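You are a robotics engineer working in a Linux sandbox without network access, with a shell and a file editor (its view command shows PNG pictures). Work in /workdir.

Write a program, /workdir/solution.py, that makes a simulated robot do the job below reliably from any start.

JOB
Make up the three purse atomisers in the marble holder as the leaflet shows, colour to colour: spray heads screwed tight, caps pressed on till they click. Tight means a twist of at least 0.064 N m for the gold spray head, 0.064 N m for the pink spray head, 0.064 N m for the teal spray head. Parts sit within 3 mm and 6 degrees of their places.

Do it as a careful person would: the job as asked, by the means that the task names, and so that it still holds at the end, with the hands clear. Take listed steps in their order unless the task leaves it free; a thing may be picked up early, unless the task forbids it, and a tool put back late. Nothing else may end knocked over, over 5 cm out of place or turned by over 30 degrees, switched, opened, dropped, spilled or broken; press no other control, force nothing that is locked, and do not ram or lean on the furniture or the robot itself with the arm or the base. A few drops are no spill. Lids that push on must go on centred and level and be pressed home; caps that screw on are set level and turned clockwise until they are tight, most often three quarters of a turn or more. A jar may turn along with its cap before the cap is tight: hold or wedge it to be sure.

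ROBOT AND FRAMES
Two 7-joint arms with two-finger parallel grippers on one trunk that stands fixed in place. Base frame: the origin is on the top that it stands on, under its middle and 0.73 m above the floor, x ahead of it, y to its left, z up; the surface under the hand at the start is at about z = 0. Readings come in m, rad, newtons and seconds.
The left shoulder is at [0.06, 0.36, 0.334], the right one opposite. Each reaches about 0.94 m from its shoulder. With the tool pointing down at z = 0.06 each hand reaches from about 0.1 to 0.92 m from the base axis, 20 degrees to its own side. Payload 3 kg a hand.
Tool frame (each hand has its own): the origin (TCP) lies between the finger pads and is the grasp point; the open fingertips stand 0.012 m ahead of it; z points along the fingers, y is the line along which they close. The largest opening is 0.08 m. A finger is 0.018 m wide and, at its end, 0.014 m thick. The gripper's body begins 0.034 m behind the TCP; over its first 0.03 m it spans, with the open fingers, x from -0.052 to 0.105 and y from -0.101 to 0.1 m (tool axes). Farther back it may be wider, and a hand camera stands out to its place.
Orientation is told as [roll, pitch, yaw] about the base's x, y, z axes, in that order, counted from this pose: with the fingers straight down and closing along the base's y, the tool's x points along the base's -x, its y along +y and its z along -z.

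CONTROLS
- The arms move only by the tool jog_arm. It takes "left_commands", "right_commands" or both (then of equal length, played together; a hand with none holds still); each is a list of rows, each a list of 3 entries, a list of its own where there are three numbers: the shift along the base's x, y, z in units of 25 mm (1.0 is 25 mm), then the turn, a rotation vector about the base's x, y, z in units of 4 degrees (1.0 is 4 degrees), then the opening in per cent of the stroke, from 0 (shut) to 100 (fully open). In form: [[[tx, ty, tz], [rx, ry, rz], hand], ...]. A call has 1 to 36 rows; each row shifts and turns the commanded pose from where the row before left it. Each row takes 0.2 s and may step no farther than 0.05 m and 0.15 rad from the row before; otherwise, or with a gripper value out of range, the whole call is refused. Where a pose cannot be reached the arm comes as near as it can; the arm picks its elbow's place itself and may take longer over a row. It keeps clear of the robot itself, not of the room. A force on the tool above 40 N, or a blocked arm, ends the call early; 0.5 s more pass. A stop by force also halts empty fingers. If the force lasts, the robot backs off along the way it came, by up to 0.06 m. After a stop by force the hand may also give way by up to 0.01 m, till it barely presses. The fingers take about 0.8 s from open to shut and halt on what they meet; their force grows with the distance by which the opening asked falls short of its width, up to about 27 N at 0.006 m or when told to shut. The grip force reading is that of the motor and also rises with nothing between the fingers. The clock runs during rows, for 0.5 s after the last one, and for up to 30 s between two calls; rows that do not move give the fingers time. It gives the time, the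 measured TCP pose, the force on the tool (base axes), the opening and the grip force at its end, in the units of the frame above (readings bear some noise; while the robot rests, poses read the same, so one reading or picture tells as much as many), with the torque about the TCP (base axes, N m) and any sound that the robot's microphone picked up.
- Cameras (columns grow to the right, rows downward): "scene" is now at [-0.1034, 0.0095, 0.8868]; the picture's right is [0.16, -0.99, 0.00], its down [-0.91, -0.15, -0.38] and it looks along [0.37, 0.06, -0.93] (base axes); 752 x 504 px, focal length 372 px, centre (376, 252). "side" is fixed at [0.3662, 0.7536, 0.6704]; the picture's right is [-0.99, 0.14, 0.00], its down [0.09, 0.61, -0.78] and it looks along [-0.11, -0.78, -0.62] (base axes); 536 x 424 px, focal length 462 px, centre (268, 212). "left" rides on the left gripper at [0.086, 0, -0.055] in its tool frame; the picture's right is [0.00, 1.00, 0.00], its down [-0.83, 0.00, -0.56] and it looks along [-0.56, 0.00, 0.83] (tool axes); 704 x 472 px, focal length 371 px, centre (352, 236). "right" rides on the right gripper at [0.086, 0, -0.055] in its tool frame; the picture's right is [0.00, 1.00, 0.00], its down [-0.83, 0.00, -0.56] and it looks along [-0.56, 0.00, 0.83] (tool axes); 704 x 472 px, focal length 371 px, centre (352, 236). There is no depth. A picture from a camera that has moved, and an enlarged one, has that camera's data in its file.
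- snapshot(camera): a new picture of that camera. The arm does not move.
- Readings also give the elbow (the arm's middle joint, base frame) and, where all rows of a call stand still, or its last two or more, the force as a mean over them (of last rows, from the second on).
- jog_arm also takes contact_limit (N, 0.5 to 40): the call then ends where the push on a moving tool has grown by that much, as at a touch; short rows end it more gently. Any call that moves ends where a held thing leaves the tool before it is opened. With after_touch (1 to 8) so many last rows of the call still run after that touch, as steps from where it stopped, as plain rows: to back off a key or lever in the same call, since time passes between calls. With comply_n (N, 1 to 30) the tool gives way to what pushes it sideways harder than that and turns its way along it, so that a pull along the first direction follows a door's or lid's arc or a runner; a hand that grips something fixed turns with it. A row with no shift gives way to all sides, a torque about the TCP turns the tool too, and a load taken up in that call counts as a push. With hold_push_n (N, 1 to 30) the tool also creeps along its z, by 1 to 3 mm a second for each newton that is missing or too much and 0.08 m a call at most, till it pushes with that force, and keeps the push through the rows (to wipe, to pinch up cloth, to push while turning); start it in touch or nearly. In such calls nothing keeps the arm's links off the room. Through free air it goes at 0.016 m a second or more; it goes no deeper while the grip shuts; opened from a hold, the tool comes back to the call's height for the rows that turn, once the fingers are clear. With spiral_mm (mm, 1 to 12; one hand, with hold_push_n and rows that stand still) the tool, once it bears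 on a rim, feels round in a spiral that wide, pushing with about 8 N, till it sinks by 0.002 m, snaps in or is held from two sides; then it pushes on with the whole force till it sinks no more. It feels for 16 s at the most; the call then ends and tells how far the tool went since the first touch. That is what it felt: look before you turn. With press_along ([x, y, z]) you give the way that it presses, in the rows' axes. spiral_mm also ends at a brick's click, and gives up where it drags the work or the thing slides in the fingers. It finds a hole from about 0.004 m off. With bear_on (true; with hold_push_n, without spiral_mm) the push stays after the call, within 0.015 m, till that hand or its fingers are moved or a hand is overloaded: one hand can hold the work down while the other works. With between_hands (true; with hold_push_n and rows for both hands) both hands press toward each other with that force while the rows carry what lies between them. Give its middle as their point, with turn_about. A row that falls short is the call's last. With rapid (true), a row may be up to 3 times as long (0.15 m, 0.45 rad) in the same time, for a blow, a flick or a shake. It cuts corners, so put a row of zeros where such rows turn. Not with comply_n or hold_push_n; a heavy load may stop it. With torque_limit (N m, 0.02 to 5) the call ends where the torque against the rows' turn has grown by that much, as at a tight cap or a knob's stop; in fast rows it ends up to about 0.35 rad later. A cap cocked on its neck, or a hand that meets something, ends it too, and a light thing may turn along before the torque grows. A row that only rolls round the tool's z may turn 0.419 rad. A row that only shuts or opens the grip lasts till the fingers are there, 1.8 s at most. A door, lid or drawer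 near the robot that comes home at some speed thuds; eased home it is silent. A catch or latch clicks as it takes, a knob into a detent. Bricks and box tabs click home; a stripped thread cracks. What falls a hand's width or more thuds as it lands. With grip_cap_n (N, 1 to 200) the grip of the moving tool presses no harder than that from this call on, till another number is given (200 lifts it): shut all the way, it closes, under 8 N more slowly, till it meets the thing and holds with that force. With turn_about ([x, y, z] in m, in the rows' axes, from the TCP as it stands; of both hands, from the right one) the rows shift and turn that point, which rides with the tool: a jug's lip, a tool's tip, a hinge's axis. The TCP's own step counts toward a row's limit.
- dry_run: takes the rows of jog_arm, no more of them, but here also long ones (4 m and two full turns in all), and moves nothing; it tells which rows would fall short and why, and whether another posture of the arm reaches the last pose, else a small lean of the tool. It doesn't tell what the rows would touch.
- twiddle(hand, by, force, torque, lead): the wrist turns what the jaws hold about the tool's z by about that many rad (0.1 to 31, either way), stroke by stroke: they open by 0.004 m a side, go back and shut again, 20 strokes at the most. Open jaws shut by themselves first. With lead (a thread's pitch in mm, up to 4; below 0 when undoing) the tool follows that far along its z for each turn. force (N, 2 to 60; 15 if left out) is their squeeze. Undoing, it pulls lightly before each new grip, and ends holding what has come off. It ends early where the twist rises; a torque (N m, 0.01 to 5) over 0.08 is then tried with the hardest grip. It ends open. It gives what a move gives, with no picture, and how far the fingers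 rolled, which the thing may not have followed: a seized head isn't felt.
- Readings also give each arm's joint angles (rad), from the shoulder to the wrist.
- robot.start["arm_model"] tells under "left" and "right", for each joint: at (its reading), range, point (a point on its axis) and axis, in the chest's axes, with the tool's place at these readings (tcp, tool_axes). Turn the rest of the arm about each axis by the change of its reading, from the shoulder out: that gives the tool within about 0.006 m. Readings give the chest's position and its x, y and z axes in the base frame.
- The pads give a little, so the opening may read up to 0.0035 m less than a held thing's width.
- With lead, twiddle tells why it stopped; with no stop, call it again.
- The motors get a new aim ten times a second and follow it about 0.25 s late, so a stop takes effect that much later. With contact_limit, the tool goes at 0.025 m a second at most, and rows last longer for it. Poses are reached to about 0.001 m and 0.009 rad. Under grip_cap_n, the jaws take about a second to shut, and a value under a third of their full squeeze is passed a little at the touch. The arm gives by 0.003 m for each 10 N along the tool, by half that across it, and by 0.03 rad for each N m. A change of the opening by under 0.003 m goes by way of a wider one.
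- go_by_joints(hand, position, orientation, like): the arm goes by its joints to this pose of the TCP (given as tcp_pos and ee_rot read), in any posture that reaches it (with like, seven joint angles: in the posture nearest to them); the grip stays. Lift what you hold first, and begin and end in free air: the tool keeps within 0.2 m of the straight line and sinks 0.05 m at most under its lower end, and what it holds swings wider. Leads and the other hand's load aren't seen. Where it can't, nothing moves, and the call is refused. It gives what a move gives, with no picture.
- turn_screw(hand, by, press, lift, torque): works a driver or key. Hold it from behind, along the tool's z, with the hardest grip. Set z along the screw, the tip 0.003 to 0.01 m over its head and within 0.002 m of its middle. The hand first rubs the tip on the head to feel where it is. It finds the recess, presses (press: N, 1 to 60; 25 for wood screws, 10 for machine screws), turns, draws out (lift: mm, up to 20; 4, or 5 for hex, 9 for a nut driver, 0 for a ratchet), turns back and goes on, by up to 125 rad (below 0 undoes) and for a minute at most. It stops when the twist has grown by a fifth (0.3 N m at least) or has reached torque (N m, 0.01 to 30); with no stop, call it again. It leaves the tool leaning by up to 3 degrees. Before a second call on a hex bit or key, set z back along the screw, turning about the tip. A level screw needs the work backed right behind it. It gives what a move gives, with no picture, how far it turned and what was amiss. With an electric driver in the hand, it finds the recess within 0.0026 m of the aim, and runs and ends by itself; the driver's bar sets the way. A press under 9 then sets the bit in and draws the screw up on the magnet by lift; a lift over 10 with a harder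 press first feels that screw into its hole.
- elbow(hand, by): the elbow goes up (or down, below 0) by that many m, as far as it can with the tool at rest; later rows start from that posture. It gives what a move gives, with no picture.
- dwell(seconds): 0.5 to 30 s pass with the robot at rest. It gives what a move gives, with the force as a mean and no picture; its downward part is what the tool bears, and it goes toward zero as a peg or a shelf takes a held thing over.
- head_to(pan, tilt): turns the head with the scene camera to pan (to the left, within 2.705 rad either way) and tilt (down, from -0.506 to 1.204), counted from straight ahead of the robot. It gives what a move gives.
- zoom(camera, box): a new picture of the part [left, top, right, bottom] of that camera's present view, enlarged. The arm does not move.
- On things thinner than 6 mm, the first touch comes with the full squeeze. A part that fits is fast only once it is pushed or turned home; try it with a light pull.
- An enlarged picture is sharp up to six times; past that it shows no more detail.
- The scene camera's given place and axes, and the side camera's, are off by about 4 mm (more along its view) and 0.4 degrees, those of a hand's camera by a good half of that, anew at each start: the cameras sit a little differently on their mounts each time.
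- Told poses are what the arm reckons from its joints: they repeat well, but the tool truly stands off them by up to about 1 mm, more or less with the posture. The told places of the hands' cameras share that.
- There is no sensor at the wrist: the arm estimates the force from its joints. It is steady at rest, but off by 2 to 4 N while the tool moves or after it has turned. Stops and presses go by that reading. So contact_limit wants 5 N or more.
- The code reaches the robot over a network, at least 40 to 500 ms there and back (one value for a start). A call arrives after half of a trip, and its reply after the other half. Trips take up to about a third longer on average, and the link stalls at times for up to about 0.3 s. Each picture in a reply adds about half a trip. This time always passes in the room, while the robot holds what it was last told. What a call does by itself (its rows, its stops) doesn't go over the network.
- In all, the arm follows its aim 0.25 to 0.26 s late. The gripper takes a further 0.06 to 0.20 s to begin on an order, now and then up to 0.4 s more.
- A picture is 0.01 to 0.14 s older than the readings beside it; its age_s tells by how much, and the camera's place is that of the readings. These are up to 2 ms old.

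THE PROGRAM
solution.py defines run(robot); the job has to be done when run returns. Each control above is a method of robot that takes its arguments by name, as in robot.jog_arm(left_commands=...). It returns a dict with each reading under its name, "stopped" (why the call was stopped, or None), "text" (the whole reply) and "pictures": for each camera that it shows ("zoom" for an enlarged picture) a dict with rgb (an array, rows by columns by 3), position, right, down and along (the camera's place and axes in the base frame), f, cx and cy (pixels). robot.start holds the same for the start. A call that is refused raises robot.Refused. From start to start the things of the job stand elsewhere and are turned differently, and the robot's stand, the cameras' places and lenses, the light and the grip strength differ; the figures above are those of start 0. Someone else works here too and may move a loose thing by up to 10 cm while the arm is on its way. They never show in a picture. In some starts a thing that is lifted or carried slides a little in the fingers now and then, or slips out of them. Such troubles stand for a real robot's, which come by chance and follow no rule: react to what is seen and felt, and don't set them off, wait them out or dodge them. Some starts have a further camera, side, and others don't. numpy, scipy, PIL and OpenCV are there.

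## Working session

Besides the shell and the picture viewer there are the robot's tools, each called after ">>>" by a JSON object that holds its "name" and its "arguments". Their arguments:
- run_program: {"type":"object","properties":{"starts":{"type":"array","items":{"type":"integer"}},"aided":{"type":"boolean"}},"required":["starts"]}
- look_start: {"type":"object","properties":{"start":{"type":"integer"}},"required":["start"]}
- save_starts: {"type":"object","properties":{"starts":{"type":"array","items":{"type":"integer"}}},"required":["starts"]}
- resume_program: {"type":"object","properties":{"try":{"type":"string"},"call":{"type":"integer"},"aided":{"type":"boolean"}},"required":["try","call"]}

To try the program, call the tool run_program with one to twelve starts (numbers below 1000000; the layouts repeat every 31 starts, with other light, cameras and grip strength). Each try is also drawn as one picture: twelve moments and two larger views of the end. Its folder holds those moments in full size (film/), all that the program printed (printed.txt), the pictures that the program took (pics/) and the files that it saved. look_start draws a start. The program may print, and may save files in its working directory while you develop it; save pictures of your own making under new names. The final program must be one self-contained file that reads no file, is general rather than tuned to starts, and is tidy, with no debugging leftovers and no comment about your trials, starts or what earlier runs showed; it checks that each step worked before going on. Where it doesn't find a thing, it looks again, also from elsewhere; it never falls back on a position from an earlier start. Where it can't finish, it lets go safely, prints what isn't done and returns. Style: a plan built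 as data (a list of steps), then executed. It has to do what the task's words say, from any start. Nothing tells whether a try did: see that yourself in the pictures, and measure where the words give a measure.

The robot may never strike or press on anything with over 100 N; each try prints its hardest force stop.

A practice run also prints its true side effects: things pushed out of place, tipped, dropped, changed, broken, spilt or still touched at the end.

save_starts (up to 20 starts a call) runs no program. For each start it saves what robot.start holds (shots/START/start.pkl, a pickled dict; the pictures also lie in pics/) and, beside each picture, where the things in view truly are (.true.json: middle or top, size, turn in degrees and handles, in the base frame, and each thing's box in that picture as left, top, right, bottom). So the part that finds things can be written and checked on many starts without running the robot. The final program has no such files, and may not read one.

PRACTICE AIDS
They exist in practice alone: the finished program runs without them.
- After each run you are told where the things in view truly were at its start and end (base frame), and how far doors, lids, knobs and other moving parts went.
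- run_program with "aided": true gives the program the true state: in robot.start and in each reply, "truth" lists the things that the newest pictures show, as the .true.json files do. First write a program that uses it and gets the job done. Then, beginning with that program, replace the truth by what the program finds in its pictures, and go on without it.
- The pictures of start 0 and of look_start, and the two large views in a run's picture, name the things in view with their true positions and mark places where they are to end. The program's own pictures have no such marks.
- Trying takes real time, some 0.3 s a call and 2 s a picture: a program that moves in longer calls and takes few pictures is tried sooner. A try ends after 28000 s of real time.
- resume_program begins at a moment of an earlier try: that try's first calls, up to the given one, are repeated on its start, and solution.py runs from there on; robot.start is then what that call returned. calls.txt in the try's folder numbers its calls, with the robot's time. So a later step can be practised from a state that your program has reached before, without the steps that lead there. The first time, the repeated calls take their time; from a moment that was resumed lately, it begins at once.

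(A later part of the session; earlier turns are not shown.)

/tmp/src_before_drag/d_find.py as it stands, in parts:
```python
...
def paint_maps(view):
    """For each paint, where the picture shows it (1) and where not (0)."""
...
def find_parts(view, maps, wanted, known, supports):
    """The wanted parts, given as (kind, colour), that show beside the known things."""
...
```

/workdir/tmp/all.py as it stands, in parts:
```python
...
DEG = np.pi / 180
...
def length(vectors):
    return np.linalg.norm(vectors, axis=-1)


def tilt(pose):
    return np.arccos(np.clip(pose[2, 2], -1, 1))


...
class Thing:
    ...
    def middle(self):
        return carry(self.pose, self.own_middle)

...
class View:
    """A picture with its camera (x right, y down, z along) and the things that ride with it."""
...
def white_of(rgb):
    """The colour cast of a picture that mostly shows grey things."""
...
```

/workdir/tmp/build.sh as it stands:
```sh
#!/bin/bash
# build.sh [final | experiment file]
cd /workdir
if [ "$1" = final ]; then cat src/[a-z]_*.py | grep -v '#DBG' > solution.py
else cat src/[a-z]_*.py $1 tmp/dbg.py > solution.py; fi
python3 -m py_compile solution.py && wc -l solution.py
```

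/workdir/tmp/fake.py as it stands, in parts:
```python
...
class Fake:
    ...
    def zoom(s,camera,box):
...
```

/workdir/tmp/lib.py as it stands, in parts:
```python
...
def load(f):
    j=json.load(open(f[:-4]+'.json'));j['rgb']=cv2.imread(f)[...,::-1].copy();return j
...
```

>>> {"name": "resume_program", "arguments": {"try": "037_start2126", "call": 458, "aided": true}}

```text
start 2126: the program ran to its end; ended at 1112 s after 3 calls; force stops 1, the hardest at 45 N; side effects: pa cap gold on the floor; picture: runs/038_start2126/film.png
truly, at the start (base frame, m): marble holder middle [0.273, -0.002, 0.015], turned 1.0 degrees; gold atomiser case middle [0.333, 0.351, 0.035], turned -139.0 degrees; perfume refill middle [0.321, 0.301, 0.046], turned -110.0 degrees; pink atomiser case middle [0.191, 0.304, 0.035], turned -54.0 degrees; perfume refill middle [0.302, 0.249, 0.046], turned -110.0 degrees; teal atomiser case middle [0.465, 0.299, 0.035], turned -34.0 degrees; perfume refill middle [0.283, 0.196, 0.046], turned -110.0 degrees; gold spray head middle [0.182, -0.162, 0.022], turned 172.0 degrees; gold atomiser cap middle [0.3, -0.378, 0.019], turned -124.0 degrees; pink spray head middle [0.427, 0.043, 0.022], turned -169.0 degrees; pink atomiser cap middle [0.168, -0.262, 0.019], turned -173.0 degrees; teal spray head middle [0.427, -0.044, 0.022], turned -18.0 degrees; teal atomiser cap middle [0.241, -0.107, 0.019], turned -134.0 degrees; purse spray leaflet middle [0.613, -0.041, 0.133], turned -93.0 degrees; refill board middle [0.34, 0.235, 0.008], turned -110.0 degrees; cap board middle [0.31, -0.235, 0.006], turned -90.0 degrees
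truly, at the end (base frame, m): marble holder middle [0.273, -0.002, 0.015], turned 1.0 degrees; gold atomiser case middle [0.211, 0.005, 0.043], turned -88.0 degrees; perfume refill middle [0.336, 0.007, 0.054], turned -41.0 degrees; pink atomiser case middle [0.273, 0.006, 0.043], turned 2.0 degrees; perfume refill middle [0.274, 0.005, 0.054], turned -1.0 degrees; teal atomiser case middle [0.335, 0.006, 0.043], turned -179.0 degrees; perfume refill middle [0.211, 0.005, 0.054], turned -50.0 degrees; gold spray head middle [0.211, 0.005, 0.09], turned -170.0 degrees; gold atomiser cap middle [0.365, -0.75, -0.715], turned 15.0 degrees; pink spray head middle [0.273, 0.006, 0.09], turned -150.0 degrees; pink atomiser cap middle [0.168, -0.262, 0.019], turned -173.0 degrees; teal spray head middle [0.335, 0.006, 0.09], turned -63.0 degrees; teal atomiser cap middle [0.241, -0.107, 0.019], turned -134.0 degrees
! orce: 0.1 | left_joint angles: [0.094, -0.597, -0.644, 2.3, -0.346, 1.499, -0.002] | left_elbow: [-0.0579, 0.421, 0.633] | right_tcp_pos: [0.3478, -0.6137, 0.4074] | right_ee_rot: [0.009, 0.143, -0.378] | right_ft_force: [-3.3, -6.6, -3.0] | right_moment: [0.9, -0.19, -0.67] | right_opening: 0.0403 | right_finger_force: 0.1 | right_joint angles: [0.094, -0.6, -0.646, 2.302, -0.346, 1.496, -0.005] | right_elbow: [-0.0591, -0.4211, 0.632] | chest position: [0.0002, -0.0002, 0.334] | chest axes: [[1.0, -0.0001, 0.0], [0.0001, 1.0, 0.0], [0.0, 0.0, 1.0]] | head pan, tilt: [0.016, 1.124] | stops so far: 1, the hardest at 45 N
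real 3 cpu 1
```

```bash
cd /workdir; sed -n '/^def facing/,/^def find_parts/p' src/d_find.py | sed -n '/^def explain_blob/,$p'; cd tmp; cat > t24.py <<'E'
from lib import *
import builtins
D='/workdir/runs/037_start2126/pics/'
for f in sorted(glob.glob(D+'*zoom.png'),key=lambda f:int(os.path.basename(f).split('_')[0])):
    n=int(os.path.basename(f).split('_')[0])
    if n<470: continue
    p=load(f)
    if p['position'][2]>.6 or 990<n<1045: continue
    v=View(p,white=white_of(p['rgb']))
    for t in find_parts(v,paint_maps(v),[('cap','gold')],[],[]):
        if length(t.middle[:2]-(.211,.005))>.13: print(n,t.middle,round(tilt(t.pose)/DEG),round(t.merit,2))
E
timeout 500 python3 t24.py | grep -v "^cap way\|^extra" | head -20; cd ..; cat > tmp/x26.py <<'E'

def run(robot):
    print("!", [l for l in robot.start["text"].split("\n") if not l.startswith(("chest", "head", "left_", "right_")) or "tcp" in l or "ft_" in l or "joint" in l])
E
tmp/build.sh tmp/x26.py
```

```text
def explain_blob(view, maps, pixel, reach, wanted, supports):
    """The wanted part that best explains the colour round a pixel, and how well it does."""
    guesses = []
    for kind, colour, lean in [(*key, lean) for key in wanted for lean in RESTING_TILTS[key[0]]]:
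        turned = []
        for yaw in range(0, 360 if lean % 180 else 90 if kind == "case" else 1, 10):
            part = Thing(kind, colour, turn(0, 0, yaw * DEG) @ turn(0, lean * DEG, 0))
            rest_at(part, view, pixel, [])
            _, most, _, where = cv2.minMaxLoc(evidence(view, maps, part, reach)[0])
            turned.append((most, part, pixel + where - reach))
        guesses += sorted(turned, key=lambda guess: -guess[0])[:2]
    strongest = max(1, *(most for most, _, _ in guesses))
    best, best_merit = None, 0.0
    for most, part, where in guesses:
        if most > 0.5 * strongest:
            rest_at(part, view, where, supports)
            share = refit(part, [view], supports)
            filling = load_balls(part, part.pose)
            propped = any((thing.distance(filling[:, :3]) - filling[:, 3]).min() < 2 * MM for thing in supports)
            share = pin_down(part, view, supports) or share * (0.95 if propped else 0.7)
            total, area = evidence(view, maps, part, 0)
            merit = share * (1 + total[0, 0] / area) / 2 * np.sqrt(most / strongest)
            merit *= 1.05 if tilt(part.pose) < 4 * DEG else 1
            if merit > best_merit:
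                best, best_merit = part, merit
    return best, best_merit


def find_parts(view, maps, wanted, known, supports):
500 [0.114 0.508 0.015] 90 0.42
557 [0.114 0.508 0.015] 90 0.41
610 [0.115 0.507 0.015] 90 0.48
657 [0.113 0.507 0.015] 90 0.4
704 [0.115 0.507 0.015] 90 0.4
751 [0.114 0.508 0.015] 90 0.37
798 [0.12  0.501 0.015] 90 0.35
845 [0.119 0.501 0.015] 90 0.36
894 [0.115 0.507 0.015] 90 0.37
941 [0.108 0.504 0.019] 0 0.41
988 [0.114 0.507 0.015] 90 0.46
1265 [0.119 0.501 0.015] 90 0.44
1312 [0.115 0.506 0.015] 90 0.38
1358 [0.12  0.501 0.015] 90 0.36
1404 [0.115 0.506 0.015] 90 0.37
1451 [0.115 0.508 0.015] 90 0.42
1498 [0.115 0.507 0.015] 90 0.44
1545 [0.114 0.506 0.015] 90 0.45
1903 solution.py
```

>>> {"name": "resume_program", "arguments": {"try": "037_start2126", "call": 398, "aided": true}}

```text
start 2126: the program ran to its end; ended at 1011 s after 3 calls; force stops 0; side effects: pa cap gold on the floor; picture: runs/039_start2126/film.png
truly, at the start (base frame, m): marble holder middle [0.273, -0.002, 0.015], turned 1.0 degrees; gold atomiser case middle [0.333, 0.351, 0.035], turned -139.0 degrees; perfume refill middle [0.321, 0.301, 0.046], turned -110.0 degrees; pink atomiser case middle [0.191, 0.304, 0.035], turned -54.0 degrees; perfume refill middle [0.302, 0.249, 0.046], turned -110.0 degrees; teal atomiser case middle [0.465, 0.299, 0.035], turned -34.0 degrees; perfume refill middle [0.283, 0.196, 0.046], turned -110.0 degrees; gold spray head middle [0.182, -0.162, 0.022], turned 172.0 degrees; gold atomiser cap middle [0.3, -0.378, 0.019], turned -124.0 degrees; pink spray head middle [0.427, 0.043, 0.022], turned -169.0 degrees; pink atomiser cap middle [0.168, -0.262, 0.019], turned -173.0 degrees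; teal spray head middle [0.427, -0.044, 0.022], turned -18.0 degrees; teal atomiser cap middle [0.241, -0.107, 0.019], turned -134.0 degrees; purse spray leaflet middle [0.613, -0.041, 0.133], turned -93.0 degrees; refill board middle [0.34, 0.235, 0.008], turned -110.0 degrees; cap board middle [0.31, -0.235, 0.006], turned -90.0 degrees
truly, at the end (base frame, m): marble holder middle [0.273, -0.002, 0.015], turned 1.0 degrees; gold atomiser case middle [0.211, 0.005, 0.043], turned -88.0 degrees; perfume refill middle [0.336, 0.007, 0.054], turned -41.0 degrees; pink atomiser case middle [0.273, 0.006, 0.043], turned 2.0 degrees; perfume refill middle [0.274, 0.005, 0.054], turned -1.0 degrees; teal atomiser case middle [0.335, 0.006, 0.043], turned -179.0 degrees; perfume refill middle [0.211, 0.005, 0.054], turned -50.0 degrees; gold spray head middle [0.211, 0.005, 0.09], turned -170.0 degrees; gold atomiser cap middle [0.419, -0.453, 0.015], turned -80.0 degrees; pink spray head middle [0.273, 0.006, 0.09], turned -150.0 degrees; pink atomiser cap middle [0.168, -0.262, 0.019], turned -173.0 degrees; teal spray head middle [0.335, 0.006, 0.09], turned -63.0 degrees; teal atomiser cap middle [0.241, -0.107, 0.019], turned -134.0 degrees; cap board middle [0.31, -0.235, 0.006], turned -90.0 degrees
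! ['time_s: 1010.0', 'left_tcp_pos: [0.2996, -0.3785, 0.1637]', 'left_ee_rot: [-0.003, 0.0, 2.595]', 'left_ft_force: [0.5, -0.1, -0.4]', 'left_moment: [-0.05, 0.07, -0.03]', 'left_opening: 0.003', 'left_finger_force: 0.1', 'left_joint angles: [1.138, 0.958, 0.206, 1.04, -0.185, 1.162, -2.356]', 'left_elbow: [0.1731, 0.076, 0.45]', 'right_tcp_pos: [0.3924, -0.598, 0.4275]', 'right_ft_force: [-2.0, -4.2, -4.3]', 'right_joint angles: [0.548, -0.759, -0.878, 2.204, -0.515, 1.573, -0.037]', "left joints allow a turn about the tool's z of: [1.396, -4.712]", 'heard: thud']
real 3 cpu 1
```

```bash
cd /workdir && tmp/build.sh final && diff solution.py tmp/final_v3.py && echo same && wc -l solution.py && ls src && cat src/g_survey.py
```

```text
1810 solution.py
same
1810 solution.py
a_head.py
b_shapes.py
c_views.py
d_find.py
e_arm.py
f_cell.py
g_survey.py
h_grips.py
i_job.py
# ---------------------------------------------------------------- looking over the table

KINDS = ("case", "refill", "head", "cap")


def part_key(kind, colour):
    return kind, None if kind == "refill" else colour


class Survey:
    """Keeps the cell's model of the table up to date, and calibrates the cameras."""

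    def __init__(self, cell):
        self.cell, self.robot = cell, cell.robot
        self.lens = View(self.robot.start["pictures"]["scene"])
        self.mount = np.eye(4)
        self.view, self.calibrated = None, False

    def overview(self, times, near=0.05, far=0.62):
        """The table from the head's camera, put together from pictures enlarged so many times."""
        size = self.lens.size
        tile = size // times
        flat = self.lens.pixels([[x, y, 0] for x in (near, far) for y in (-0.48, 0.48)])
        counts = np.minimum(np.ceil(np.ptp(flat, axis=0) / tile).astype(int), times)
        corner = np.clip((flat.min(axis=0) + flat.max(axis=0) - counts * tile) / 2, 0, size - counts * tile)
        rows = []
        for row in range(counts[1]):
            boxes = [np.r_[low, low + tile] for low in corner.astype(int) + [tile * (k, row) for k in range(counts[0])]]
            rows.append([self.robot.zoom(camera="scene", box=box.tolist())["pictures"]["zoom"] for box in boxes])
        rgb = np.vstack([np.hstack([picture["rgb"] for picture in row]) for row in rows])
        return View(dict(rows[0][0], rgb=rgb), self.mount, white_of(rgb))

    def find_furnishings(self, times):
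        """Finds the leaflet and the holder in a new overview; gives the overview's paint maps."""
        cell = self.cell
        cell.park_both()
        self.view = view = self.overview(times)
        maps = paint_maps(view)
        leaflet = find_leaflet(view, maps)
        if not leaflet:
            raise Trouble("the leaflet is not to be seen")
        beside = ~covered(view, [leaflet], 0)
        pose, score = find_holder(view, {paint: where * beside for paint, where in maps.items()},
                                  [colour for colour in COLOURS if cell.stacks[colour]])
        if self.calibrated:
            fits = [fit_pose(cell.filled_holder(), guess, [view], guess, FLAT, reach * MM)
                    for guess, reach in ((cell.holder.pose, 4), (pose, 6), (pose, 20))]
            pose, (score,) = max(fits, key=lambda fit: fit[1])
            print("holder fits", [fit[1] for fit in fits])  #DBG
        if score < (0.4 if self.calibrated else 0.6):
            raise Trouble("the holder is not to be seen")
        cell.leaflet = leaflet
        cell.place_holder(pose)
        return maps

    def calibrate_hand(self, arm):
        """Finds the hand camera's mount and the holder's pose from views with the wrist rolled."""
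        cell, holder = self.cell, self.cell.holder
        rolls = (arm.chain.low[6] + arm.chain.high[6]) / 2 + np.array([2.0, 0, -2.0])
        hand = swept(hand_balls(STROKE), np.arange(0, 6.2, 0.4))
        offsets = np.array(list(itertools.product((0, -0.04, 0.04), (0, -0.04, 0.04), (0, 0.04, 0.08))))
        tools = np.array([shift(holder.middle + offset + 0.125 * UP) @ FINGERS_DOWN for offset in offsets])
        stations = cell.stations([arm], tools, hand, 0, 10 * length(offsets))
        views = []
        for roll in rolls:
            if not stations or not cell.travel(arm, np.r_[stations[0].above[:6], roll]):
                raise Trouble(f"the {arm.side} hand cannot look at the holder")
            arm.come_to_rest()
            views.append(arm.look(carry(holder.pose, oblong(0, -4, 180, 80, 30))))
        arm.white = white_of(np.vstack([view.rgb for view in views]))
        for view in views:
            view.white = arm.white
        x, shares = fit_from_afar(
            holder.shape, views,
            lambda x: [inverse(view.told @ nudge(x[6:])) @ holder.pose @ nudge(x[:6]) for view in views],
            (*FLAT, *[3 * MM] * 3, *[0.3 * DEG] * 3))
        print("calib", arm.side, six(nudge(x[:6])), six(nudge(x[6:])), np.round(shares, 2))  #DBG
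        if min(shares) < 0.6:
            raise Trouble("the holder is not where it was seen")
        holder.pose, arm.mount = holder.pose @ nudge(x[:6]), nudge(x[6:])
        compare(holder)  #DBG
        cell.park(arm)

    def calibrate(self):
        for arm in self.cell.arms:
            if not self.cell.leaflet and arm.pose[0, 3] > 0.35:
                arm.jog(raised(arm.pose, 0.04))
                arm.jog(shift(min(0.5 - arm.pose[0, 3], 0), 0, 0.42 - arm.pose[2, 3]) @ arm.pose, 0.04)
        self.find_furnishings(2)
        for arm in self.cell.arms:
            self.calibrate_hand(arm)
        holder = self.cell.holder
        flat = self.lens.pixels(carry(holder.pose, holder.corners))
        picture = self.robot.zoom(camera="scene", box=box_round(flat, self.lens.size, 6))["pictures"]["zoom"]
        view = View(picture, white=self.view.white)
        x, shares = fit_from_afar(holder.shape, [view], lambda x: [inverse(view.told @ nudge(x)) @ holder.pose],
                                  (4 * MM, 4 * MM, 8 * MM, *[0.4 * DEG] * 3))
        print("calib scene", six(nudge(x)), shares)  #DBG
        if shares[0] < 0.5:
            raise Trouble("the holder is not where it was seen")
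        self.mount, self.calibrated = nudge(x), True

    def missing(self):
        cell = self.cell
        wanted = [part_key(kind, colour) for kind in KINDS for colour in COLOURS]
        for part in cell.loose + cell.fitted() + cell.carried():
            wanted.remove((part.kind, part.colour))
        return wanted

    def add_parts(self, view, maps):
        cell = self.cell
        labels = Thing("labels", None, cell.holder.pose,
                       [Block(None, (x - 14, x + 14), (-31, -17), (29, 30)) for x, _ in SOCKETS.values()])
        drawings = Thing("drawings", None, cell.leaflet.pose,
                         [Block(None, (-205, 205), (0, 1), (25, 290), frame=SHEET)])
        known = [labels, drawings, *cell.fitted(), *cell.loose, *cell.carried()]
        cell.loose += find_parts(view, maps, self.missing(), known, [cell.holder, *cell.boards])
        for t in cell.loose: t.view is view and compare(t, f"{t.merit:.2f}")  #DBG
        show(view, [cell.holder, *cell.loose], "over" if view is self.view else "search", cell.things())  #DBG

    def renew(self):
        """Finds everything anew, from other places if need be."""
        cell = self.cell
        hidden = [part.middle for part in cell.loose]
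        maps = self.find_furnishings(4)
        compare(cell.holder)  #DBG
        cell.boards, cell.loose = find_boards(self.view, maps), []
        self.add_parts(self.view, maps)
        if self.missing():
            print("! searching", self.missing())  #DBG
            cell.park_both(PARKED[1])
            view = self.overview(4, -0.12, 0.72)
            self.add_parts(view, paint_maps(view))
        hidden = [place for place in hidden if all(length(place - part.middle) > 0.02 for part in cell.loose)]
        for place in [*hidden, *itertools.product((0.3, 0.1, 0.5), (0, -0.2, 0.2, -0.38, 0.38), [0])]:
            if self.missing():
                self.look_at(np.array(place), 0.24)

    def look_at(self, place, width, axis=UP, forget=None):
        """Looks for missing parts round a place with an empty hand, along the axis if that is level."""
        cell = self.cell
        tools = np.array([shift(place[:2], height) @ turn(0, 0, yaw * DEG) @ FINGERS_DOWN @ shift(0.06, 0, 0)
                          for yaw in range(0, 360, 20) for height in (0.17, 0.22)])
        station = cell.go_above(cell.stations([arm for arm in cell.arms if not arm.held], tools,
                                              hand_balls(STROKE), 0, -8 * np.abs(tools[:, :3, 0] @ axis)))
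        print("! look at", place.round(2), bool(station))  #DBG
        if station:
            view = station.arm.look(place + oblong(0, 0, width / MM, width / MM, 0))
            cell.loose = [part for part in cell.loose if part is not forget]
            self.add_parts(view, paint_maps(view))

    def find(self, kind, colour, closely):
        """The loose parts of that kind and colour.  A cap's ends must have been told apart."""
        def known():
            return [part for part in self.cell.loose if (part.kind, part.colour) == part_key(kind, colour)]

        for part in known():
            plain = min(tilt(part.pose), abs(tilt(part.pose) - 90 * DEG)) < 4 * DEG
            if closely or kind == "cap" and not (plain and abs(facing(part, part.view)) > 0.4):
                self.look_at(part.middle, 0.12, part.pose[:3, 2], forget=part)
        if not known():
            raise Trouble(f"the {kind} is not to be seen")
        return known()
```

```bash
cd /workdir && cat src/d_find.py && cat src/i_job.py
```

```text
# ---------------------------------------------------------------- finding things in a picture

TINTS = {"gold": (41, 17, 0.35, 2), "pink": (-13, 22, 0.2, 2), "teal": (180, 30, 0.25, 2),
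         "wood": (33, 14, 0.16, 0.35)}       # hue, its tolerance, least and most saturation
LEAFLET_SPOTS = {"pink": [(-22, 83), (-22, 103), (-22, 63), (127, 67), (-47, 199), (-149, 84)],
                 "gold": [(-54, 115), (-54, 75), (85, 67), (-69, 207), (-170, 92)],
                 "teal": [(12, 91), (12, 51), (170, 67), (-25, 190), (-127, 76)]}
RESTING_TILTS = {"case": (0, 68, 90, 180), "refill": (0, 75, 90), "head": (0, 101), "cap": (0, 65, 90)}
TABLE_TILTS = {"case": (0, 90, 180), "refill": (0, 90), "head": (0, 101), "cap": (0, 90, 180)}
REFILL_HOLE = 4 * MM        # height of the floor of the holes in the refills' board
LEANING = (6 * MM, 6 * MM, 4 * MM, 0.3 * DEG, 6 * DEG, 12 * DEG)
STANDING = (6 * MM, 6 * MM, 4 * MM, 0.3 * DEG, 0.3 * DEG, 10 * DEG)
FLAT = (6 * MM, 6 * MM, 0.15 * MM, 0.1 * DEG, 0.1 * DEG, 5 * DEG)


def in_work_area(point):
    return (point[..., 0] > -0.12) & (point[..., 0] < 0.72) & (np.abs(point[..., 1]) < 0.55)


def paint_maps(view):
    """For each paint, where the picture shows it (1) and where not (0)."""
    first, second, light = cv2.split(view.tones)
    tint, hue = cv2.cartToPolar(first, second, angleInDegrees=True)
    maps = {paint: (np.abs((hue - own + 180) % 360 - 180) < within) & (tint > least) & (tint < most)
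            for paint, (own, within, least, most) in TINTS.items()}
    coarse = np.clip(light[::4, ::4] * 40, 0, 255).astype(np.uint8)
    ground = cv2.resize(cv2.medianBlur(coarse, 41), light.shape[::-1]) / 40
    maps["black"] = (light < ground - 0.4) & (tint < 0.25)
    maps["hollow"] = light < ground - 0.3
    glitter = cv2.blur(np.abs(light - cv2.blur(light, (5, 5))), (5, 5))
    maps["silver"] = (tint < 0.17) * np.where((glitter > 0.025) | (light > ground + 0.2), 1, 0.45)
    maps["amber"] = maps["gold"]
    return {paint: where.astype(np.float32) for paint, where in maps.items()}


def paint_over(image, view, thing, value, origin=(0, 0)):
    """Fills the thing's pieces, the farthest first; value(piece) gives each one's filling."""
    seen = inverse(view.pose) @ thing.pose
    eye = inverse(seen)[:3, 3]
    top_first = eye[2] < thing.solids[0].corners[:, 2].max()
    for piece in thing.solids[::-1] if top_first else thing.shape:
        corners = carry(seen, piece.corners)
        if corners[:, 2].min() > 0.02:
            hull = cv2.convexHull(np.round((view.flatten(corners) - origin) * 8).astype(np.int32))
            cv2.fillConvexPoly(image, hull, value(piece), shift=3)


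def covered(view, things, margin):
    """The pixels that show one of the things, or lie within a margin (px) of them."""
    mask = np.zeros(view.rgb.shape[:2], np.uint8)
    for thing in things:
        paint_over(mask, view, thing, lambda piece: 1)
    return cv2.dilate(mask, np.ones((2 * margin + 1,) * 2, np.uint8)) > 0


def match_pattern(view, pattern):
    """The pose on the table at which a pattern, given as (map, points) pairs, scores best."""
    maps = [cv2.GaussianBlur(where, (0, 0), view.scale * 2.7 * MM) for where, _ in pattern]
    anchor = pattern[0][1][0]

    def poses_at(guesses):
        poses = np.tile(np.eye(4), (len(guesses), 1, 1))
        poses[:, :3, :3] = Rotation.from_rotvec(guesses[:, 2:] * UP).as_matrix()
        poses[:, :2, 3] = guesses[:, :2] - (poses[:, :3, :3] @ anchor)[:, :2]
        return poses

    def scores(guesses):
        poses = poses_at(guesses)
        values = [sample(where, view.pixels(carry(poses, points))) for where, (_, points) in zip(maps, pattern)]
        return np.hstack(values).mean(axis=1) * in_work_area(poses[:, :3, 3])

    spacing = max(2, int(view.scale * 5.5 * MM))
    pixels = np.argwhere(maps[0][::spacing, ::spacing] > 0.4)[:, ::-1] * spacing
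    if not len(pixels):
        return np.eye(4), 0.0
    places = np.array([view.point_at(pixel, anchor[2])[:2] for pixel in pixels[:20000]])
    tried = [np.c_[places, np.full(len(places), yaw)] for yaw in np.arange(0, 360, 3) * DEG]
    best = np.vstack(tried)[np.concatenate([scores(guesses) for guesses in tried]).argmax()]
    for step in (2, 1, 0.5):
        guesses = best + np.array(list(itertools.product(range(-3, 4), repeat=3))) * step * (MM, MM, DEG / 2)
        best = guesses[scores(guesses).argmax()]
    return poses_at(best[None])[0], scores(best[None])[0]


def find_leaflet(view, maps):
    pattern = [(maps[colour], carry(SHEET, [(x * MM, 0, z * MM) for x, z in spots]))
               for colour, spots in LEAFLET_SPOTS.items()]
    pose, score = match_pattern(view, pattern)
    return Thing("leaflet", None, pose) if score > 0.5 else None


def find_holder(view, maps, filled):
    """The holder's pose, by its three labels and by its sockets or the cases in them, and a score."""
    grey = 1 - np.max([maps[paint] for paint in (*TINTS, "black")], axis=0)
    pattern = [(maps[colour], oblong(SOCKETS[colour][0], -24, 18, 5, 30)) for colour in ("pink", "gold", "teal")]
    pattern += [(maps[colour], oblong(*SOCKETS[colour], 16, 16, 45)) if colour in filled else
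                (maps["hollow"], oblong(*SOCKETS[colour], 16, 16, 30)) for colour in COLOURS]
    pattern += [(grey, oblong(0, 0, width, 60, 30)) for width in (62, 180)]
    return match_pattern(view, pattern)


def find_boards(view, maps):
    boards, wood = [], maps["wood"].copy()
    rim = np.vstack([oblong(0, 0, *sides, 0) for share in (0.3, 0.85) for sides in ((1, share), (share, 1))])
    while True:
        inside = np.vstack([np.zeros(3), rim * 100, rim * 162]) + 0.014 * UP
        pose, score = match_pattern(view, [(wood, inside), (1 - wood, rim * 182 + 0.01 * UP)])
        if score < 0.7:
            return boards
        boards.append(Thing("board", None, pose))
        wood[covered(view, boards[-1:], 3)] = 0


def rest_at(part, view, pixel, supports):
    """Puts the part's middle on the pixel's ray, as low as the table and the supports allow."""
    part.pose = shift(-part.middle) @ part.pose
    corners = carry(part.pose, part.corners)
    height = -corners[:, 2].min()
    if part.kind == "refill" and tilt(part.pose) < 10 * DEG:
        height, supports = height + REFILL_HOLE, []
    while any(thing.distance(np.maximum(corners + view.point_at(pixel, height), (-1, -1, 8 * MM))).min() < -4 * MM
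              for thing in supports):
        height += 2 * MM
    part.pose = shift(view.point_at(pixel, height)) @ part.pose


def evidence(view, maps, part, reach):
    """How many pixels speak for the part, less those against it, for shifts up to reach (px)."""
    flat = view.pixels(carry(part.pose, part.corners))
    origin = np.floor(flat.min(axis=0))
    size = (flat.max(axis=0) - origin).astype(int) + 2
    numbers = {piece.paint: number for number, piece in enumerate(part.solids, 1) if piece.paint}
    drawn = np.zeros(size[::-1], np.uint8)
    paint_over(drawn, view, part, lambda piece: numbers.get(piece.paint, 0), origin)
    total = 0
    for paint, number in numbers.items():
        window = cv2.getRectSubPix(maps[paint], tuple(map(int, size + 2 * reach)), tuple(origin + (size - 1) / 2))
        total = total + cv2.matchTemplate(2 * window - 1, (drawn == number).astype(np.float32), cv2.TM_CCORR)
    return total, np.count_nonzero(drawn)


def refit(part, views, others, reach=4 * MM):
    """Refines the pose of a resting part; gives the share of its outline matched in the first view."""
    standing = abs(part.pose[2, 2]) > np.cos(4 * DEG)
    frame = shift(part.middle) @ turn(0, 0, heading(part.pose[:, 2]))
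    part.pose, shares = fit_pose(part.shape, part.pose, views, frame, STANDING if standing else LEANING, reach, others)
    return shares[0]


def pin_down(part, view, others):
    """Fits a part that seems to rest on the table anew, with the tilt and the height that follow.

    Gives the share of its outline that is matched then.
    """
    lean = min(TABLE_TILTS[part.kind], key=lambda lean: abs(lean * DEG - tilt(part.pose)))
    pose = turn(0, 0, heading(part.pose[:, 2 if lean % 180 else 0])) @ turn(0, lean * DEG, 0)
    floor = REFILL_HOLE if part.kind == "refill" and lean == 0 else 0
    middle = carry(pose, part.own_middle)
    height = floor + middle[2] - carry(pose, part.corners)[:, 2].min()
    if abs(lean * DEG - tilt(part.pose)) > 7 * DEG or abs(height - part.middle[2]) > 4.5 * MM:
        return 0.0
    spins = [pose @ turn(0, 0, spin * DEG) for spin in range(0, 360, 90)]
    pose = min(spins, key=lambda spin: length(turn_between(spin, part.pose)))
    place = view.point_at(view.pixels(part.middle), height)
    part.pose, shares = fit_pose(part.shape, shift(place - middle) @ pose, [view], shift(place), FLAT, 2 * MM, others)
    return shares[0]


def facing(part, view):
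    """From 1, if the view is straight onto the part's top, to -1, if onto its underside."""
    eye = carry(inverse(part.pose), view.pose[:3, 3]) - part.own_middle
    return eye[2] / length(eye)


def set_cap_way(cap, view):
    """Turns a cap's pose end for end if the end that shows is not the expected one."""
    top_shows = facing(cap, view) > 0
    face = np.array([circle(radius, 37 * top_shows) for radius in (2, 5, 7)])
    dim, bright = np.percentile(sample(view.tones, view.pixels(carry(cap.pose, face)))[..., 2], (5, 95))
    print("cap way", cap.colour, round(facing(cap, view), 2), round(bright - dim, 2))  #DBG
    if top_shows == (bright - dim > 0.33):      # the top is even, the hollow is not
        cap.pose = cap.pose @ shift(cap.own_middle) @ turn(np.pi, 0, 0) @ shift(-cap.own_middle)


def explain_blob(view, maps, pixel, reach, wanted, supports):
    """The wanted part that best explains the colour round a pixel, and how well it does."""
    guesses = []
    for kind, colour, lean in [(*key, lean) for key in wanted for lean in RESTING_TILTS[key[0]]]:
        turned = []
        for yaw in range(0, 360 if lean % 180 else 90 if kind == "case" else 1, 10):
            part = Thing(kind, colour, turn(0, 0, yaw * DEG) @ turn(0, lean * DEG, 0))
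            rest_at(part, view, pixel, [])
            _, most, _, where = cv2.minMaxLoc(evidence(view, maps, part, reach)[0])
            turned.append((most, part, pixel + where - reach))
        guesses += sorted(turned, key=lambda guess: -guess[0])[:2]
    strongest = max(1, *(most for most, _, _ in guesses))
    best, best_merit = None, 0.0
    for most, part, where in guesses:
        if most > 0.5 * strongest:
            rest_at(part, view, where, supports)
            share = refit(part, [view], supports)
            filling = load_balls(part, part.pose)
            propped = any((thing.distance(filling[:, :3]) - filling[:, 3]).min() < 2 * MM for thing in supports)
            share = pin_down(part, view, supports) or share * (0.95 if propped else 0.7)
            total, area = evidence(view, maps, part, 0)
            merit = share * (1 + total[0, 0] / area) / 2 * np.sqrt(most / strongest)
            merit *= 1.05 if tilt(part.pose) < 4 * DEG else 1
            if merit > best_merit:
                best, best_merit = part, merit
    return best, best_merit


def find_parts(view, maps, wanted, known, supports):
    """The wanted parts, given as (kind, colour), that show beside the known things."""
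    open_pixels = ~covered(view, known, 6)
    found = []
    for colour in COLOURS:
        kinds = sorted({(kind, own) for kind, own in wanted if (own or "gold") == colour}, key=str)
        left = cv2.morphologyEx((maps[colour] * open_pixels).astype(np.uint8), cv2.MORPH_OPEN, np.ones((5, 5)))
        for _ in range(14 if kinds else 0):
            count, blobs, stats, middles = cv2.connectedComponentsWithStats(left)
            largest = 1 + stats[1:, 4].argmax() if count > 1 else 0
            if not largest or stats[largest, 4] < (view.scale * 9 * MM) ** 2:
                break
            part, merit = None, 0
            if in_work_area(view.point_at(middles[largest], 0.02)):
                reach = int(stats[largest, 2:4].max() / 2)
                part, merit = explain_blob(view, maps, middles[largest], reach, kinds, supports)
            taken = covered(view, [part], 4) if merit > 0.35 else None
            if taken is not None and left[taken].mean() > 0.2:
                found.append((merit, part))
                left[taken] = 0
                maps = {paint: np.where(taken, 0.4 * where, where) for paint, where in maps.items()}
            else:
                left[blobs == largest] = 0
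    parts, missing = [], list(wanted)
    for merit, part in sorted(found, key=lambda pair: -pair[0]):
        part.merit = merit  #DBG
        if (part.kind, part.colour) in missing:
            missing.remove((part.kind, part.colour))
            parts.append(part)
            part.view = view
            if part.kind == "cap":
                set_cap_way(part, view)
        else: print("extra", part.kind, part.colour, merit, part.middle)  #DBG
    return parts


# ---------------------------------------------------------------- the job

FIRM = (0.5 * MM, 0.3 * MM, 0.25 * MM, 0.3 * DEG, 0.3 * DEG, 0.5 * DEG)
SLID = (0.7 * MM, 0.3 * MM, 3 * MM, 0.3 * DEG, 0.5 * DEG, 0.5 * DEG)
SWUNG = (2 * MM, 0.3 * MM, 3 * MM, 0.3 * DEG, 3 * DEG, 0.5 * DEG)
SPUN = (1 * MM, 0.5 * MM, 1 * MM, 0.5 * DEG, 0.5 * DEG, 8 * DEG)
# How a part may have moved in the fingers: slide (mm), swing and spin (degrees), spread, and doubt of it.
HOLDS = [(0, 0, 0, FIRM, 0), *((slide, 0, 0, SLID, 0.05) for slide in (4, 8, 12, 16, -4)),
         *((slide, swing, 0, SWUNG, 0.15) for swing in (0, 8, -8, 18, -18, 30, -30) for slide in (0, 8)),
         *((0, 0, spin, SPUN, 0.15) for spin in (10, -10, 25, -25))]
IN_PLACE = (3 * MM, 3 * MM, 0.3 * MM, 0.05 * DEG, 0.05 * DEG, 2 * DEG)


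class Job:
    """The steps of the job.  Each checks its outcome and raises Trouble if it is not right."""

    def __init__(self, robot):
        self.robot = robot
        self.cell = Cell(robot)
        self.survey = Survey(self.cell)
        self.grips = Grips(self.cell)
        self.clicked = dict.fromkeys(COLOURS, False)
        self.taken_from, self.in_doubt = None, False

    def holding(self):
        return next((arm for arm in self.cell.arms if arm.held), None)

    def take(self, part, stations):
        """Looks at the part from close by, and grips it."""
        cell = self.cell
        station = cell.go_above(stations)
        if not station:
            raise Trouble(f"no arm reaches the {part.kind}")
        arm, expected = station.arm, part.pose
        if cell.hand_room(arm.pose, hand_balls(STROKE)) > 3 * MM:
            arm.set_fingers(STROKE)
        view = arm.look(carry(part.pose, part.corners), 8 * MM)
        share = refit(part, [view, part.view], cell.things(part), 7 * MM)
        share = max(share, pin_down(part, view, cell.things(part)))
        print("take", arm.side, six(inverse(expected) @ station.tool @ FINGERS_DOWN), round(share, 2)); compare(part); show(view, [part], "take", cell.things())  #DBG
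< truncated lines 289-310 >
...1)

    def bring(self, arm, targets, but=()):
        """Brings the held part above one of the targets; gives the station there, if there is one."""
        stations = self.grips.stations([arm], arm.held, targets, inverse(arm.grasp), but, arm.balls())
        return self.cell.go_above(stations)

    def set_down(self, arm, targets):
        """Sets the held part down at one of the targets, else on a free spot or where it came from."""
        part = arm.held
        free_spots = [self.grips.resting_poses(part, lean) for lean in SET_DOWN_TILTS[part.kind]]
        for poses in filter(None, [targets, *free_spots, [self.taken_from]]):
            station = self.bring(arm, poses)
            if station:
                if arm.feel_down(arm.pose[2, 3] - station.tool[2, 3] - 0.014) < 2 * MM:
                    arm.feel_down(0.03, 6, 1.2 * MM)
                self.let_go(arm)
                return self.survey.renew()
        raise Trouble(f"there is no room to set the {part.kind} down")

    def drag(self, part):
        """Draws a lying part that the fingers cannot get round away from what it lies against."""
        lying = abs(part.pose[2, 2]) < 0.7
        station = self.cell.go_above(self.grips.dragging_ways(part)) if lying else None
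        if not station:
            raise Trouble(f"no grip is found on the {part.kind}")
        arm = station.arm
        print("! dragging", part.kind, six(station.tool @ FINGERS_DOWN).round(), (station.pull * 1000).round())  #DBG
        arm.set_fingers(0)
        if arm.feel_down(arm.pose[2, 3] - station.tool[2, 3] - 8 * MM) < 2 * MM:
            if arm.feel_down(0.016, 6, 1.2 * MM) > 2 * MM:
                arm.jog(shift(station.pull) @ arm.pose, 3 * MM,
                        hold_push_n=5, press_along=[0, 0, -1], contact_limit=14)
        self.cell.barred.append(station)
        self.survey.renew()

    def make_handy(self, part, colour):
        """Moves a part that cannot be fitted from where it lies, or else the part in its way."""
        grips, wanted = self.grips, part
        ways = grips.carrying_ways(part, colour)
        neighbours = sorted(self.cell.loose, key=lambda other: length(other.middle - wanted.middle))[1:6]
        for count, other in enumerate(neighbours, 1):
            if not ways and (grips.fitting_ways(wanted, colour, but=neighbours[:count])
                             or grips.carrying_ways(wanted, colour, neighbours[:count])):
                part, ways = other, grips.carrying_ways(other)
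        if not ways:
            return self.drag(wanted)
        print("! moving", part.colour, part.kind, round(tilt(part.pose) / DEG), "to", round(tilt(ways[1][0]) / DEG), "lean", round(six(ways[0][0].grip @ FINGERS_DOWN)[4]))  #DBG
        self.take(part, ways[0])
        self.set_down(self.holding(), ways[1])

    def fetch(self, kind, colour):
        for _ in range(7):
            parts = sorted(self.survey.find(kind, colour, self.in_doubt), key=lambda part: tilt(part.pose))
            ways = [(stations, part) for part in parts if (stations := self.grips.fitting_ways(part, colour))]
            if ways:
                stations, part = min(ways, key=lambda way: way[0][0].cost)
                return self.take(part, stations)
            self.make_handy(parts[0], colour)
        raise Trouble(f"the {kind} does not come to lie so that it can be fitted")

    def sight_held(self, arm, view):
        """Measures how the part sits in the fingers; it may have slid in them or, less likely, turned."""
        part, best = arm.held, (0, None)
        plumb = arm.pose @ turn(0, np.arctan2(-arm.pose[2, 0], -arm.pose[2, 2]), 0)
        by_neck = part.kind == "case" and arm.opening < 25.5 * MM
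        for slide, swing, spin, spread, doubt in HOLDS:
            spread = (*spread[:5], SPUN[5]) if by_neck else spread
            guess = raised(arm.pose @ turn(0, swing * DEG, 0) @ arm.grasp @ turn(0, 0, spin * DEG), -slide * MM)
            pose, shares = fit_pose(part.shape, guess, [view], plumb, spread, 4 * MM, self.cell.things())
            best = max(best, (shares[0] - doubt, pose), key=lambda pair: pair[0])
            if best[0] > 0.82 - doubt:
                break
        print("held", round(float(best[0]), 2), slide, swing, spin, six(inverse(part.pose) @ best[1]) if best[0] else 0)  #DBG
        if best[0] < 0.45:
            show(view, [part], "lost", self.cell.things())  #DBG
            raise Trouble(f"the {part.kind} is not seen in the fingers")
        if length((best[1] - part.pose)[:3, 3]) > 4 * MM: print("! slid", part.kind, six(inverse(part.pose) @ best[1]))  #DBG
        part.pose = best[1]
        arm.hold(part)

    def align(self, arm, base, on_base):
        """Brings the held part just over its seat, given in the frame of the thing under it."""
        cell, part = self.cell, arm.held
        measures = MEASURES[part.kind]
        depth = measures.mouth - measures.seat
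        pose = base.pose
        for _ in range(4):
            mouth = shift((pose @ on_base)[:2, 3], measures.mouth)
            view = arm.look(np.vstack([carry(part.pose, part.corners), carry(mouth, oblong(0, 0, 44, 44, -35))]))
            self.sight_held(arm, view)
            pose, shares = fit_pose(base.shape, raised(pose, base.pose[2, 3] - pose[2, 3]), [view], mouth,
                                    IN_PLACE, 5 * MM, [part, *cell.things(base)])
            seen = Thing(base.kind, base.colour, pose); print("base", shares); compare(part); compare(seen); show(view, [part, seen], "align", cell.things(base))  #DBG
            if shares[0] < 0.45:
                raise Trouble(f"the {base.kind} is not where it was seen")
            goal = raised(pose @ on_base @ inverse(arm.grasp), depth + 4 * MM)
            change = length((goal @ arm.grasp - part.pose)[:3, 3])
            arm.settle(goal)
            print("change", round(change * 1000, 2), "miss", six(inverse(goal) @ arm.pose))  #DBG
            if change < 2 * MM:
                return
        raise Trouble(f"the {part.kind} does not come to rest over its seat")

    def insert(self, arm, colour, tool):
        """Lowers the held part onto its seat, and lets go once it has gone deep enough."""
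        part = arm.held
        measures = MEASURES[part.kind]
        base = [self.cell.holder, *self.cell.stacks[colour]][measures.base]
        on_base = inverse(base.pose) @ tool @ arm.grasp
        if arm.feel_down(part.pose[2, 3] - measures.mouth - 0.018) > 3 * MM:
            raise Trouble(f"the {part.kind} met something above its seat")
        toward_camera = inverse(base.pose)[:3, :3] @ tool[:3, 0] * (1, 1, 0)    # the least certain way
        for offset in (0, 0, 0.8, -0.8, 1.6, -1.6):
            self.align(arm, base, shift(offset * MM * toward_camera / length(toward_camera)) @ on_base)
            start, arm.heard_click = arm.pose, False
            short = arm.sink(measures.mouth - measures.seat + 4 * MM)
            print("short", round(short * 1000, 1))  #DBG
            if short < measures.slack:
                if part.kind == "cap":
                    arm.feel_down(short + 6 * MM, 15, 2 * MM)
                    self.clicked[colour] = arm.heard_click
                return self.let_go(arm)
            print("! stuck", part.kind, colour, round(short * 1000, 1))  #DBG
            arm.jog(start, 5 * MM)
        raise Trouble(f"the {part.kind} does not go home")

    def check_seat(self, arm, part, seat):
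        """Lifts the empty hand a little, and looks whether the part is at its seat."""
        arm.jog(raised(arm.pose, 0.04), 0.015)
        part.pose = seat
        view = arm.look(carry(seat, part.corners), 5 * MM)
        pose, shares = fit_pose(part.shape, seat, [view], shift(part.middle),
                                (2 * MM, 2 * MM, 2 * MM, DEG, DEG, 2 * DEG), 4 * MM, self.cell.things(part))
        seen = Thing(part.kind, part.colour, pose); print("seat", shares, six(inverse(seat) @ pose)); compare(seen); show(view, [seen], "seat", self.cell.things(part))  #DBG
        if shares[0] < 0.4 or abs(pose[2, 3] - seat[2, 3]) > 3 * MM or tilt(pose) > 6 * DEG:
            raise Trouble(f"the {part.kind} is not seen at its seat")

    def fit(self, kind, colour):
        """Puts a part of that kind onto the stack of that colour."""
        cell = self.cell
        self.put_away(but=part_key(kind, colour))
        if not self.holding():
            self.fetch(kind, colour)
        arm = self.holding()
        part, seat = arm.held, cell.seat(kind, colour)
        station = self.bring(arm, [seat], cell.stacks[colour])
        if not station:
            raise Trouble(f"the {kind} cannot be fitted as it is held")
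        try:
            self.insert(arm, colour, station.tool)
        except Slipped:                     # it may have fallen into place
            print("! slipped over the seat")  #DBG
            arm.set_fingers(HEAD_OPENING)
        self.check_seat(arm, part, seat)
        cell.stacks[colour].append(part)

    def go_onto(self, part, height, hand):
        """Brings an empty hand down, centred on a fitted part, to that height over its underside."""
        cell = self.cell
        tools = tools_on(part.kind, [part.pose], shift(0, 0, height) @ FINGERS_DOWN)
        stations = cell.stations(cell.arms, tools, hand, cell.rises(tools, hand), but=cell.stacks[part.colour])
        stations.sort(key=lambda station: station.cost + length(station.above - station.arm.q) / 4)
        station = cell.go_above(stations)
        if not station:
            raise Trouble(f"no arm reaches the {part.kind}")
        arm = station.arm
        arm.come_to_rest()
        view = arm.look(carry(part.pose, part.corners), 5 * MM)
        pose, shares = fit_pose(part.shape, part.pose, [view], shift(part.middle), IN_PLACE, 5 * MM, cell.things(part))
        seen = Thing(part.kind, part.colour, pose); print("onto", shares, arm.q); compare(seen); show(view, [seen], "onto", self.cell.things(part))  #DBG
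        if shares[0] < 0.45:
            raise Trouble(f"the {part.kind} is not where it was seen")
        tool = pose @ inverse(part.pose) @ station.tool
        arm.asked = HEAD_OPENING if part.kind == "head" else 0
        arm.settle(raised(tool, arm.pose[2, 3] - tool[2, 3]))
        if arm.feel_down(arm.pose[2, 3] - tool[2, 3]) > 2 * MM:
            raise Trouble(f"the fingers met something beside the {part.kind}")
        return arm

    def screw(self, colour):
        """Turns the head till the twist stays; for more leverage its wide skirt is gripped."""
        head = self.cell.stacks[colour][2]
        hand = swept(hand_balls(HEAD_OPENING), np.linspace(0, TWIST_STROKE, 7))
        for height in (0.026, 0.0165):
            arm = self.go_onto(head, height, hand)
            for _ in range(9):
                text = arm.read(self.robot.twiddle(hand=arm.side, by=TWIST_STROKE, force=20,
                                                   torque=TWIST, lead=PITCH_MM))["text"]
                if "rose to the torque" in text and float(re.search(r"rolled: (\S+)", text)[1]) < 0.4:
                    return self.check_seat(arm, head, raised(self.cell.seat("head", colour), -3 * MM))
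        raise Trouble("the head does not get tight")

    def press(self, colour):
        """Presses on a cap that has not clicked while it was set on."""
        if self.clicked[colour]:
            return
        print("! pressing")  #DBG
        cap = self.cell.stacks[colour][3]
        arm = self.go_onto(cap, 0.057, hand_balls(0))
        arm.heard_click = False
        left_over = arm.feel_down(0.018, 22, 1.5 * MM)
        if not arm.heard_click and left_over > 11 * MM:
            raise Trouble("the cap does not click")
        self.check_seat(arm, cap, cap.pose)

    def recover(self):
        """Opens empty hands, sets down what is held, and finds everything anew."""
        for arm in self.cell.arms:
            if not arm.held and arm.asked < 0.03:
                arm.set_fingers(arm.opening + 0.012)
        if self.survey.calibrated:
            self.survey.renew()

    def put_away(self, but=None):
        arm = self.holding()
        if arm and (arm.held.kind, arm.held.colour) != but:
            self.set_down(arm, None)

    def clear_hands(self):
        self.put_away()
        self.cell.park_both()

    def look_over_table(self):
        self.survey.calibrate()
        self.survey.renew()

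    def attempt(self, step):
        """Does a step, with fresh looks between the attempts; gives None, or why it failed."""
        reason = None
        for count in range(ATTEMPTS):
            self.in_doubt = count > 0 and count % 2 == 0
            try:
                if count:
                    self.recover()
                if count % 2 == 0:
                    self.put_away()
                print("==", step.name, STATE["calls"])  #DBG
                return step.action(self, *step.arguments)
            except (Trouble, self.robot.Refused, ValueError, cv2.error) as trouble:     # a fit may break down, too
                reason = str(trouble)
                print("!", STATE["calls"], step.name, reason)  #DBG
        return reason


# ---------------------------------------------------------------- the plan

ATTEMPTS = 12
TWIST = 0.085           # N m; a head is tight from 0.064 on
TWIST_STROKE = 1.6      # rad
PITCH_MM = 2
HEAD_OPENING = 0.04


@dataclass
class Step:
    name: str
    action: object
    arguments: tuple = ()
    colour: str = None      # the atomiser it belongs to; without one, all later steps need it


def make_plan():
    plan = [Step("look over the table", Job.look_over_table)]
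    for kind, colour in itertools.product(KINDS, COLOURS):
        plan.append(Step(f"fit the {kind} of the {colour} atomiser", Job.fit, (kind, colour), colour))
        if kind == "head":
            plan.append(Step(f"screw the {colour} head tight", Job.screw, (colour,), colour))
        if kind == "cap":
            plan.append(Step(f"press the {colour} cap till it clicks", Job.press, (colour,), colour))
    return plan


def execute(job, plan):
    """Does the steps in their order; gives those that are not done, each with the reason."""
    undone = []
    for step in plan:
        waiting = any(other.colour in (None, step.colour) for other, _ in undone)
        reason = "an earlier step failed" if waiting else job.attempt(step)
        if reason:
            undone.append((step, reason))
    return undone


def run(robot):
    job = Job(robot)
    undone = execute(job, make_plan())
    job.cell.barred.clear()         # with the table emptier, what is left gets another chance
    undone = execute(job, [step for step, _ in undone])
    undone += execute(job, [Step("clear the hands", Job.clear_hands)])
    for step, reason in undone:
        print(f"Not done: {step.name} ({reason}).")
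    if not undone:
        print("All three atomisers are made up.")
```

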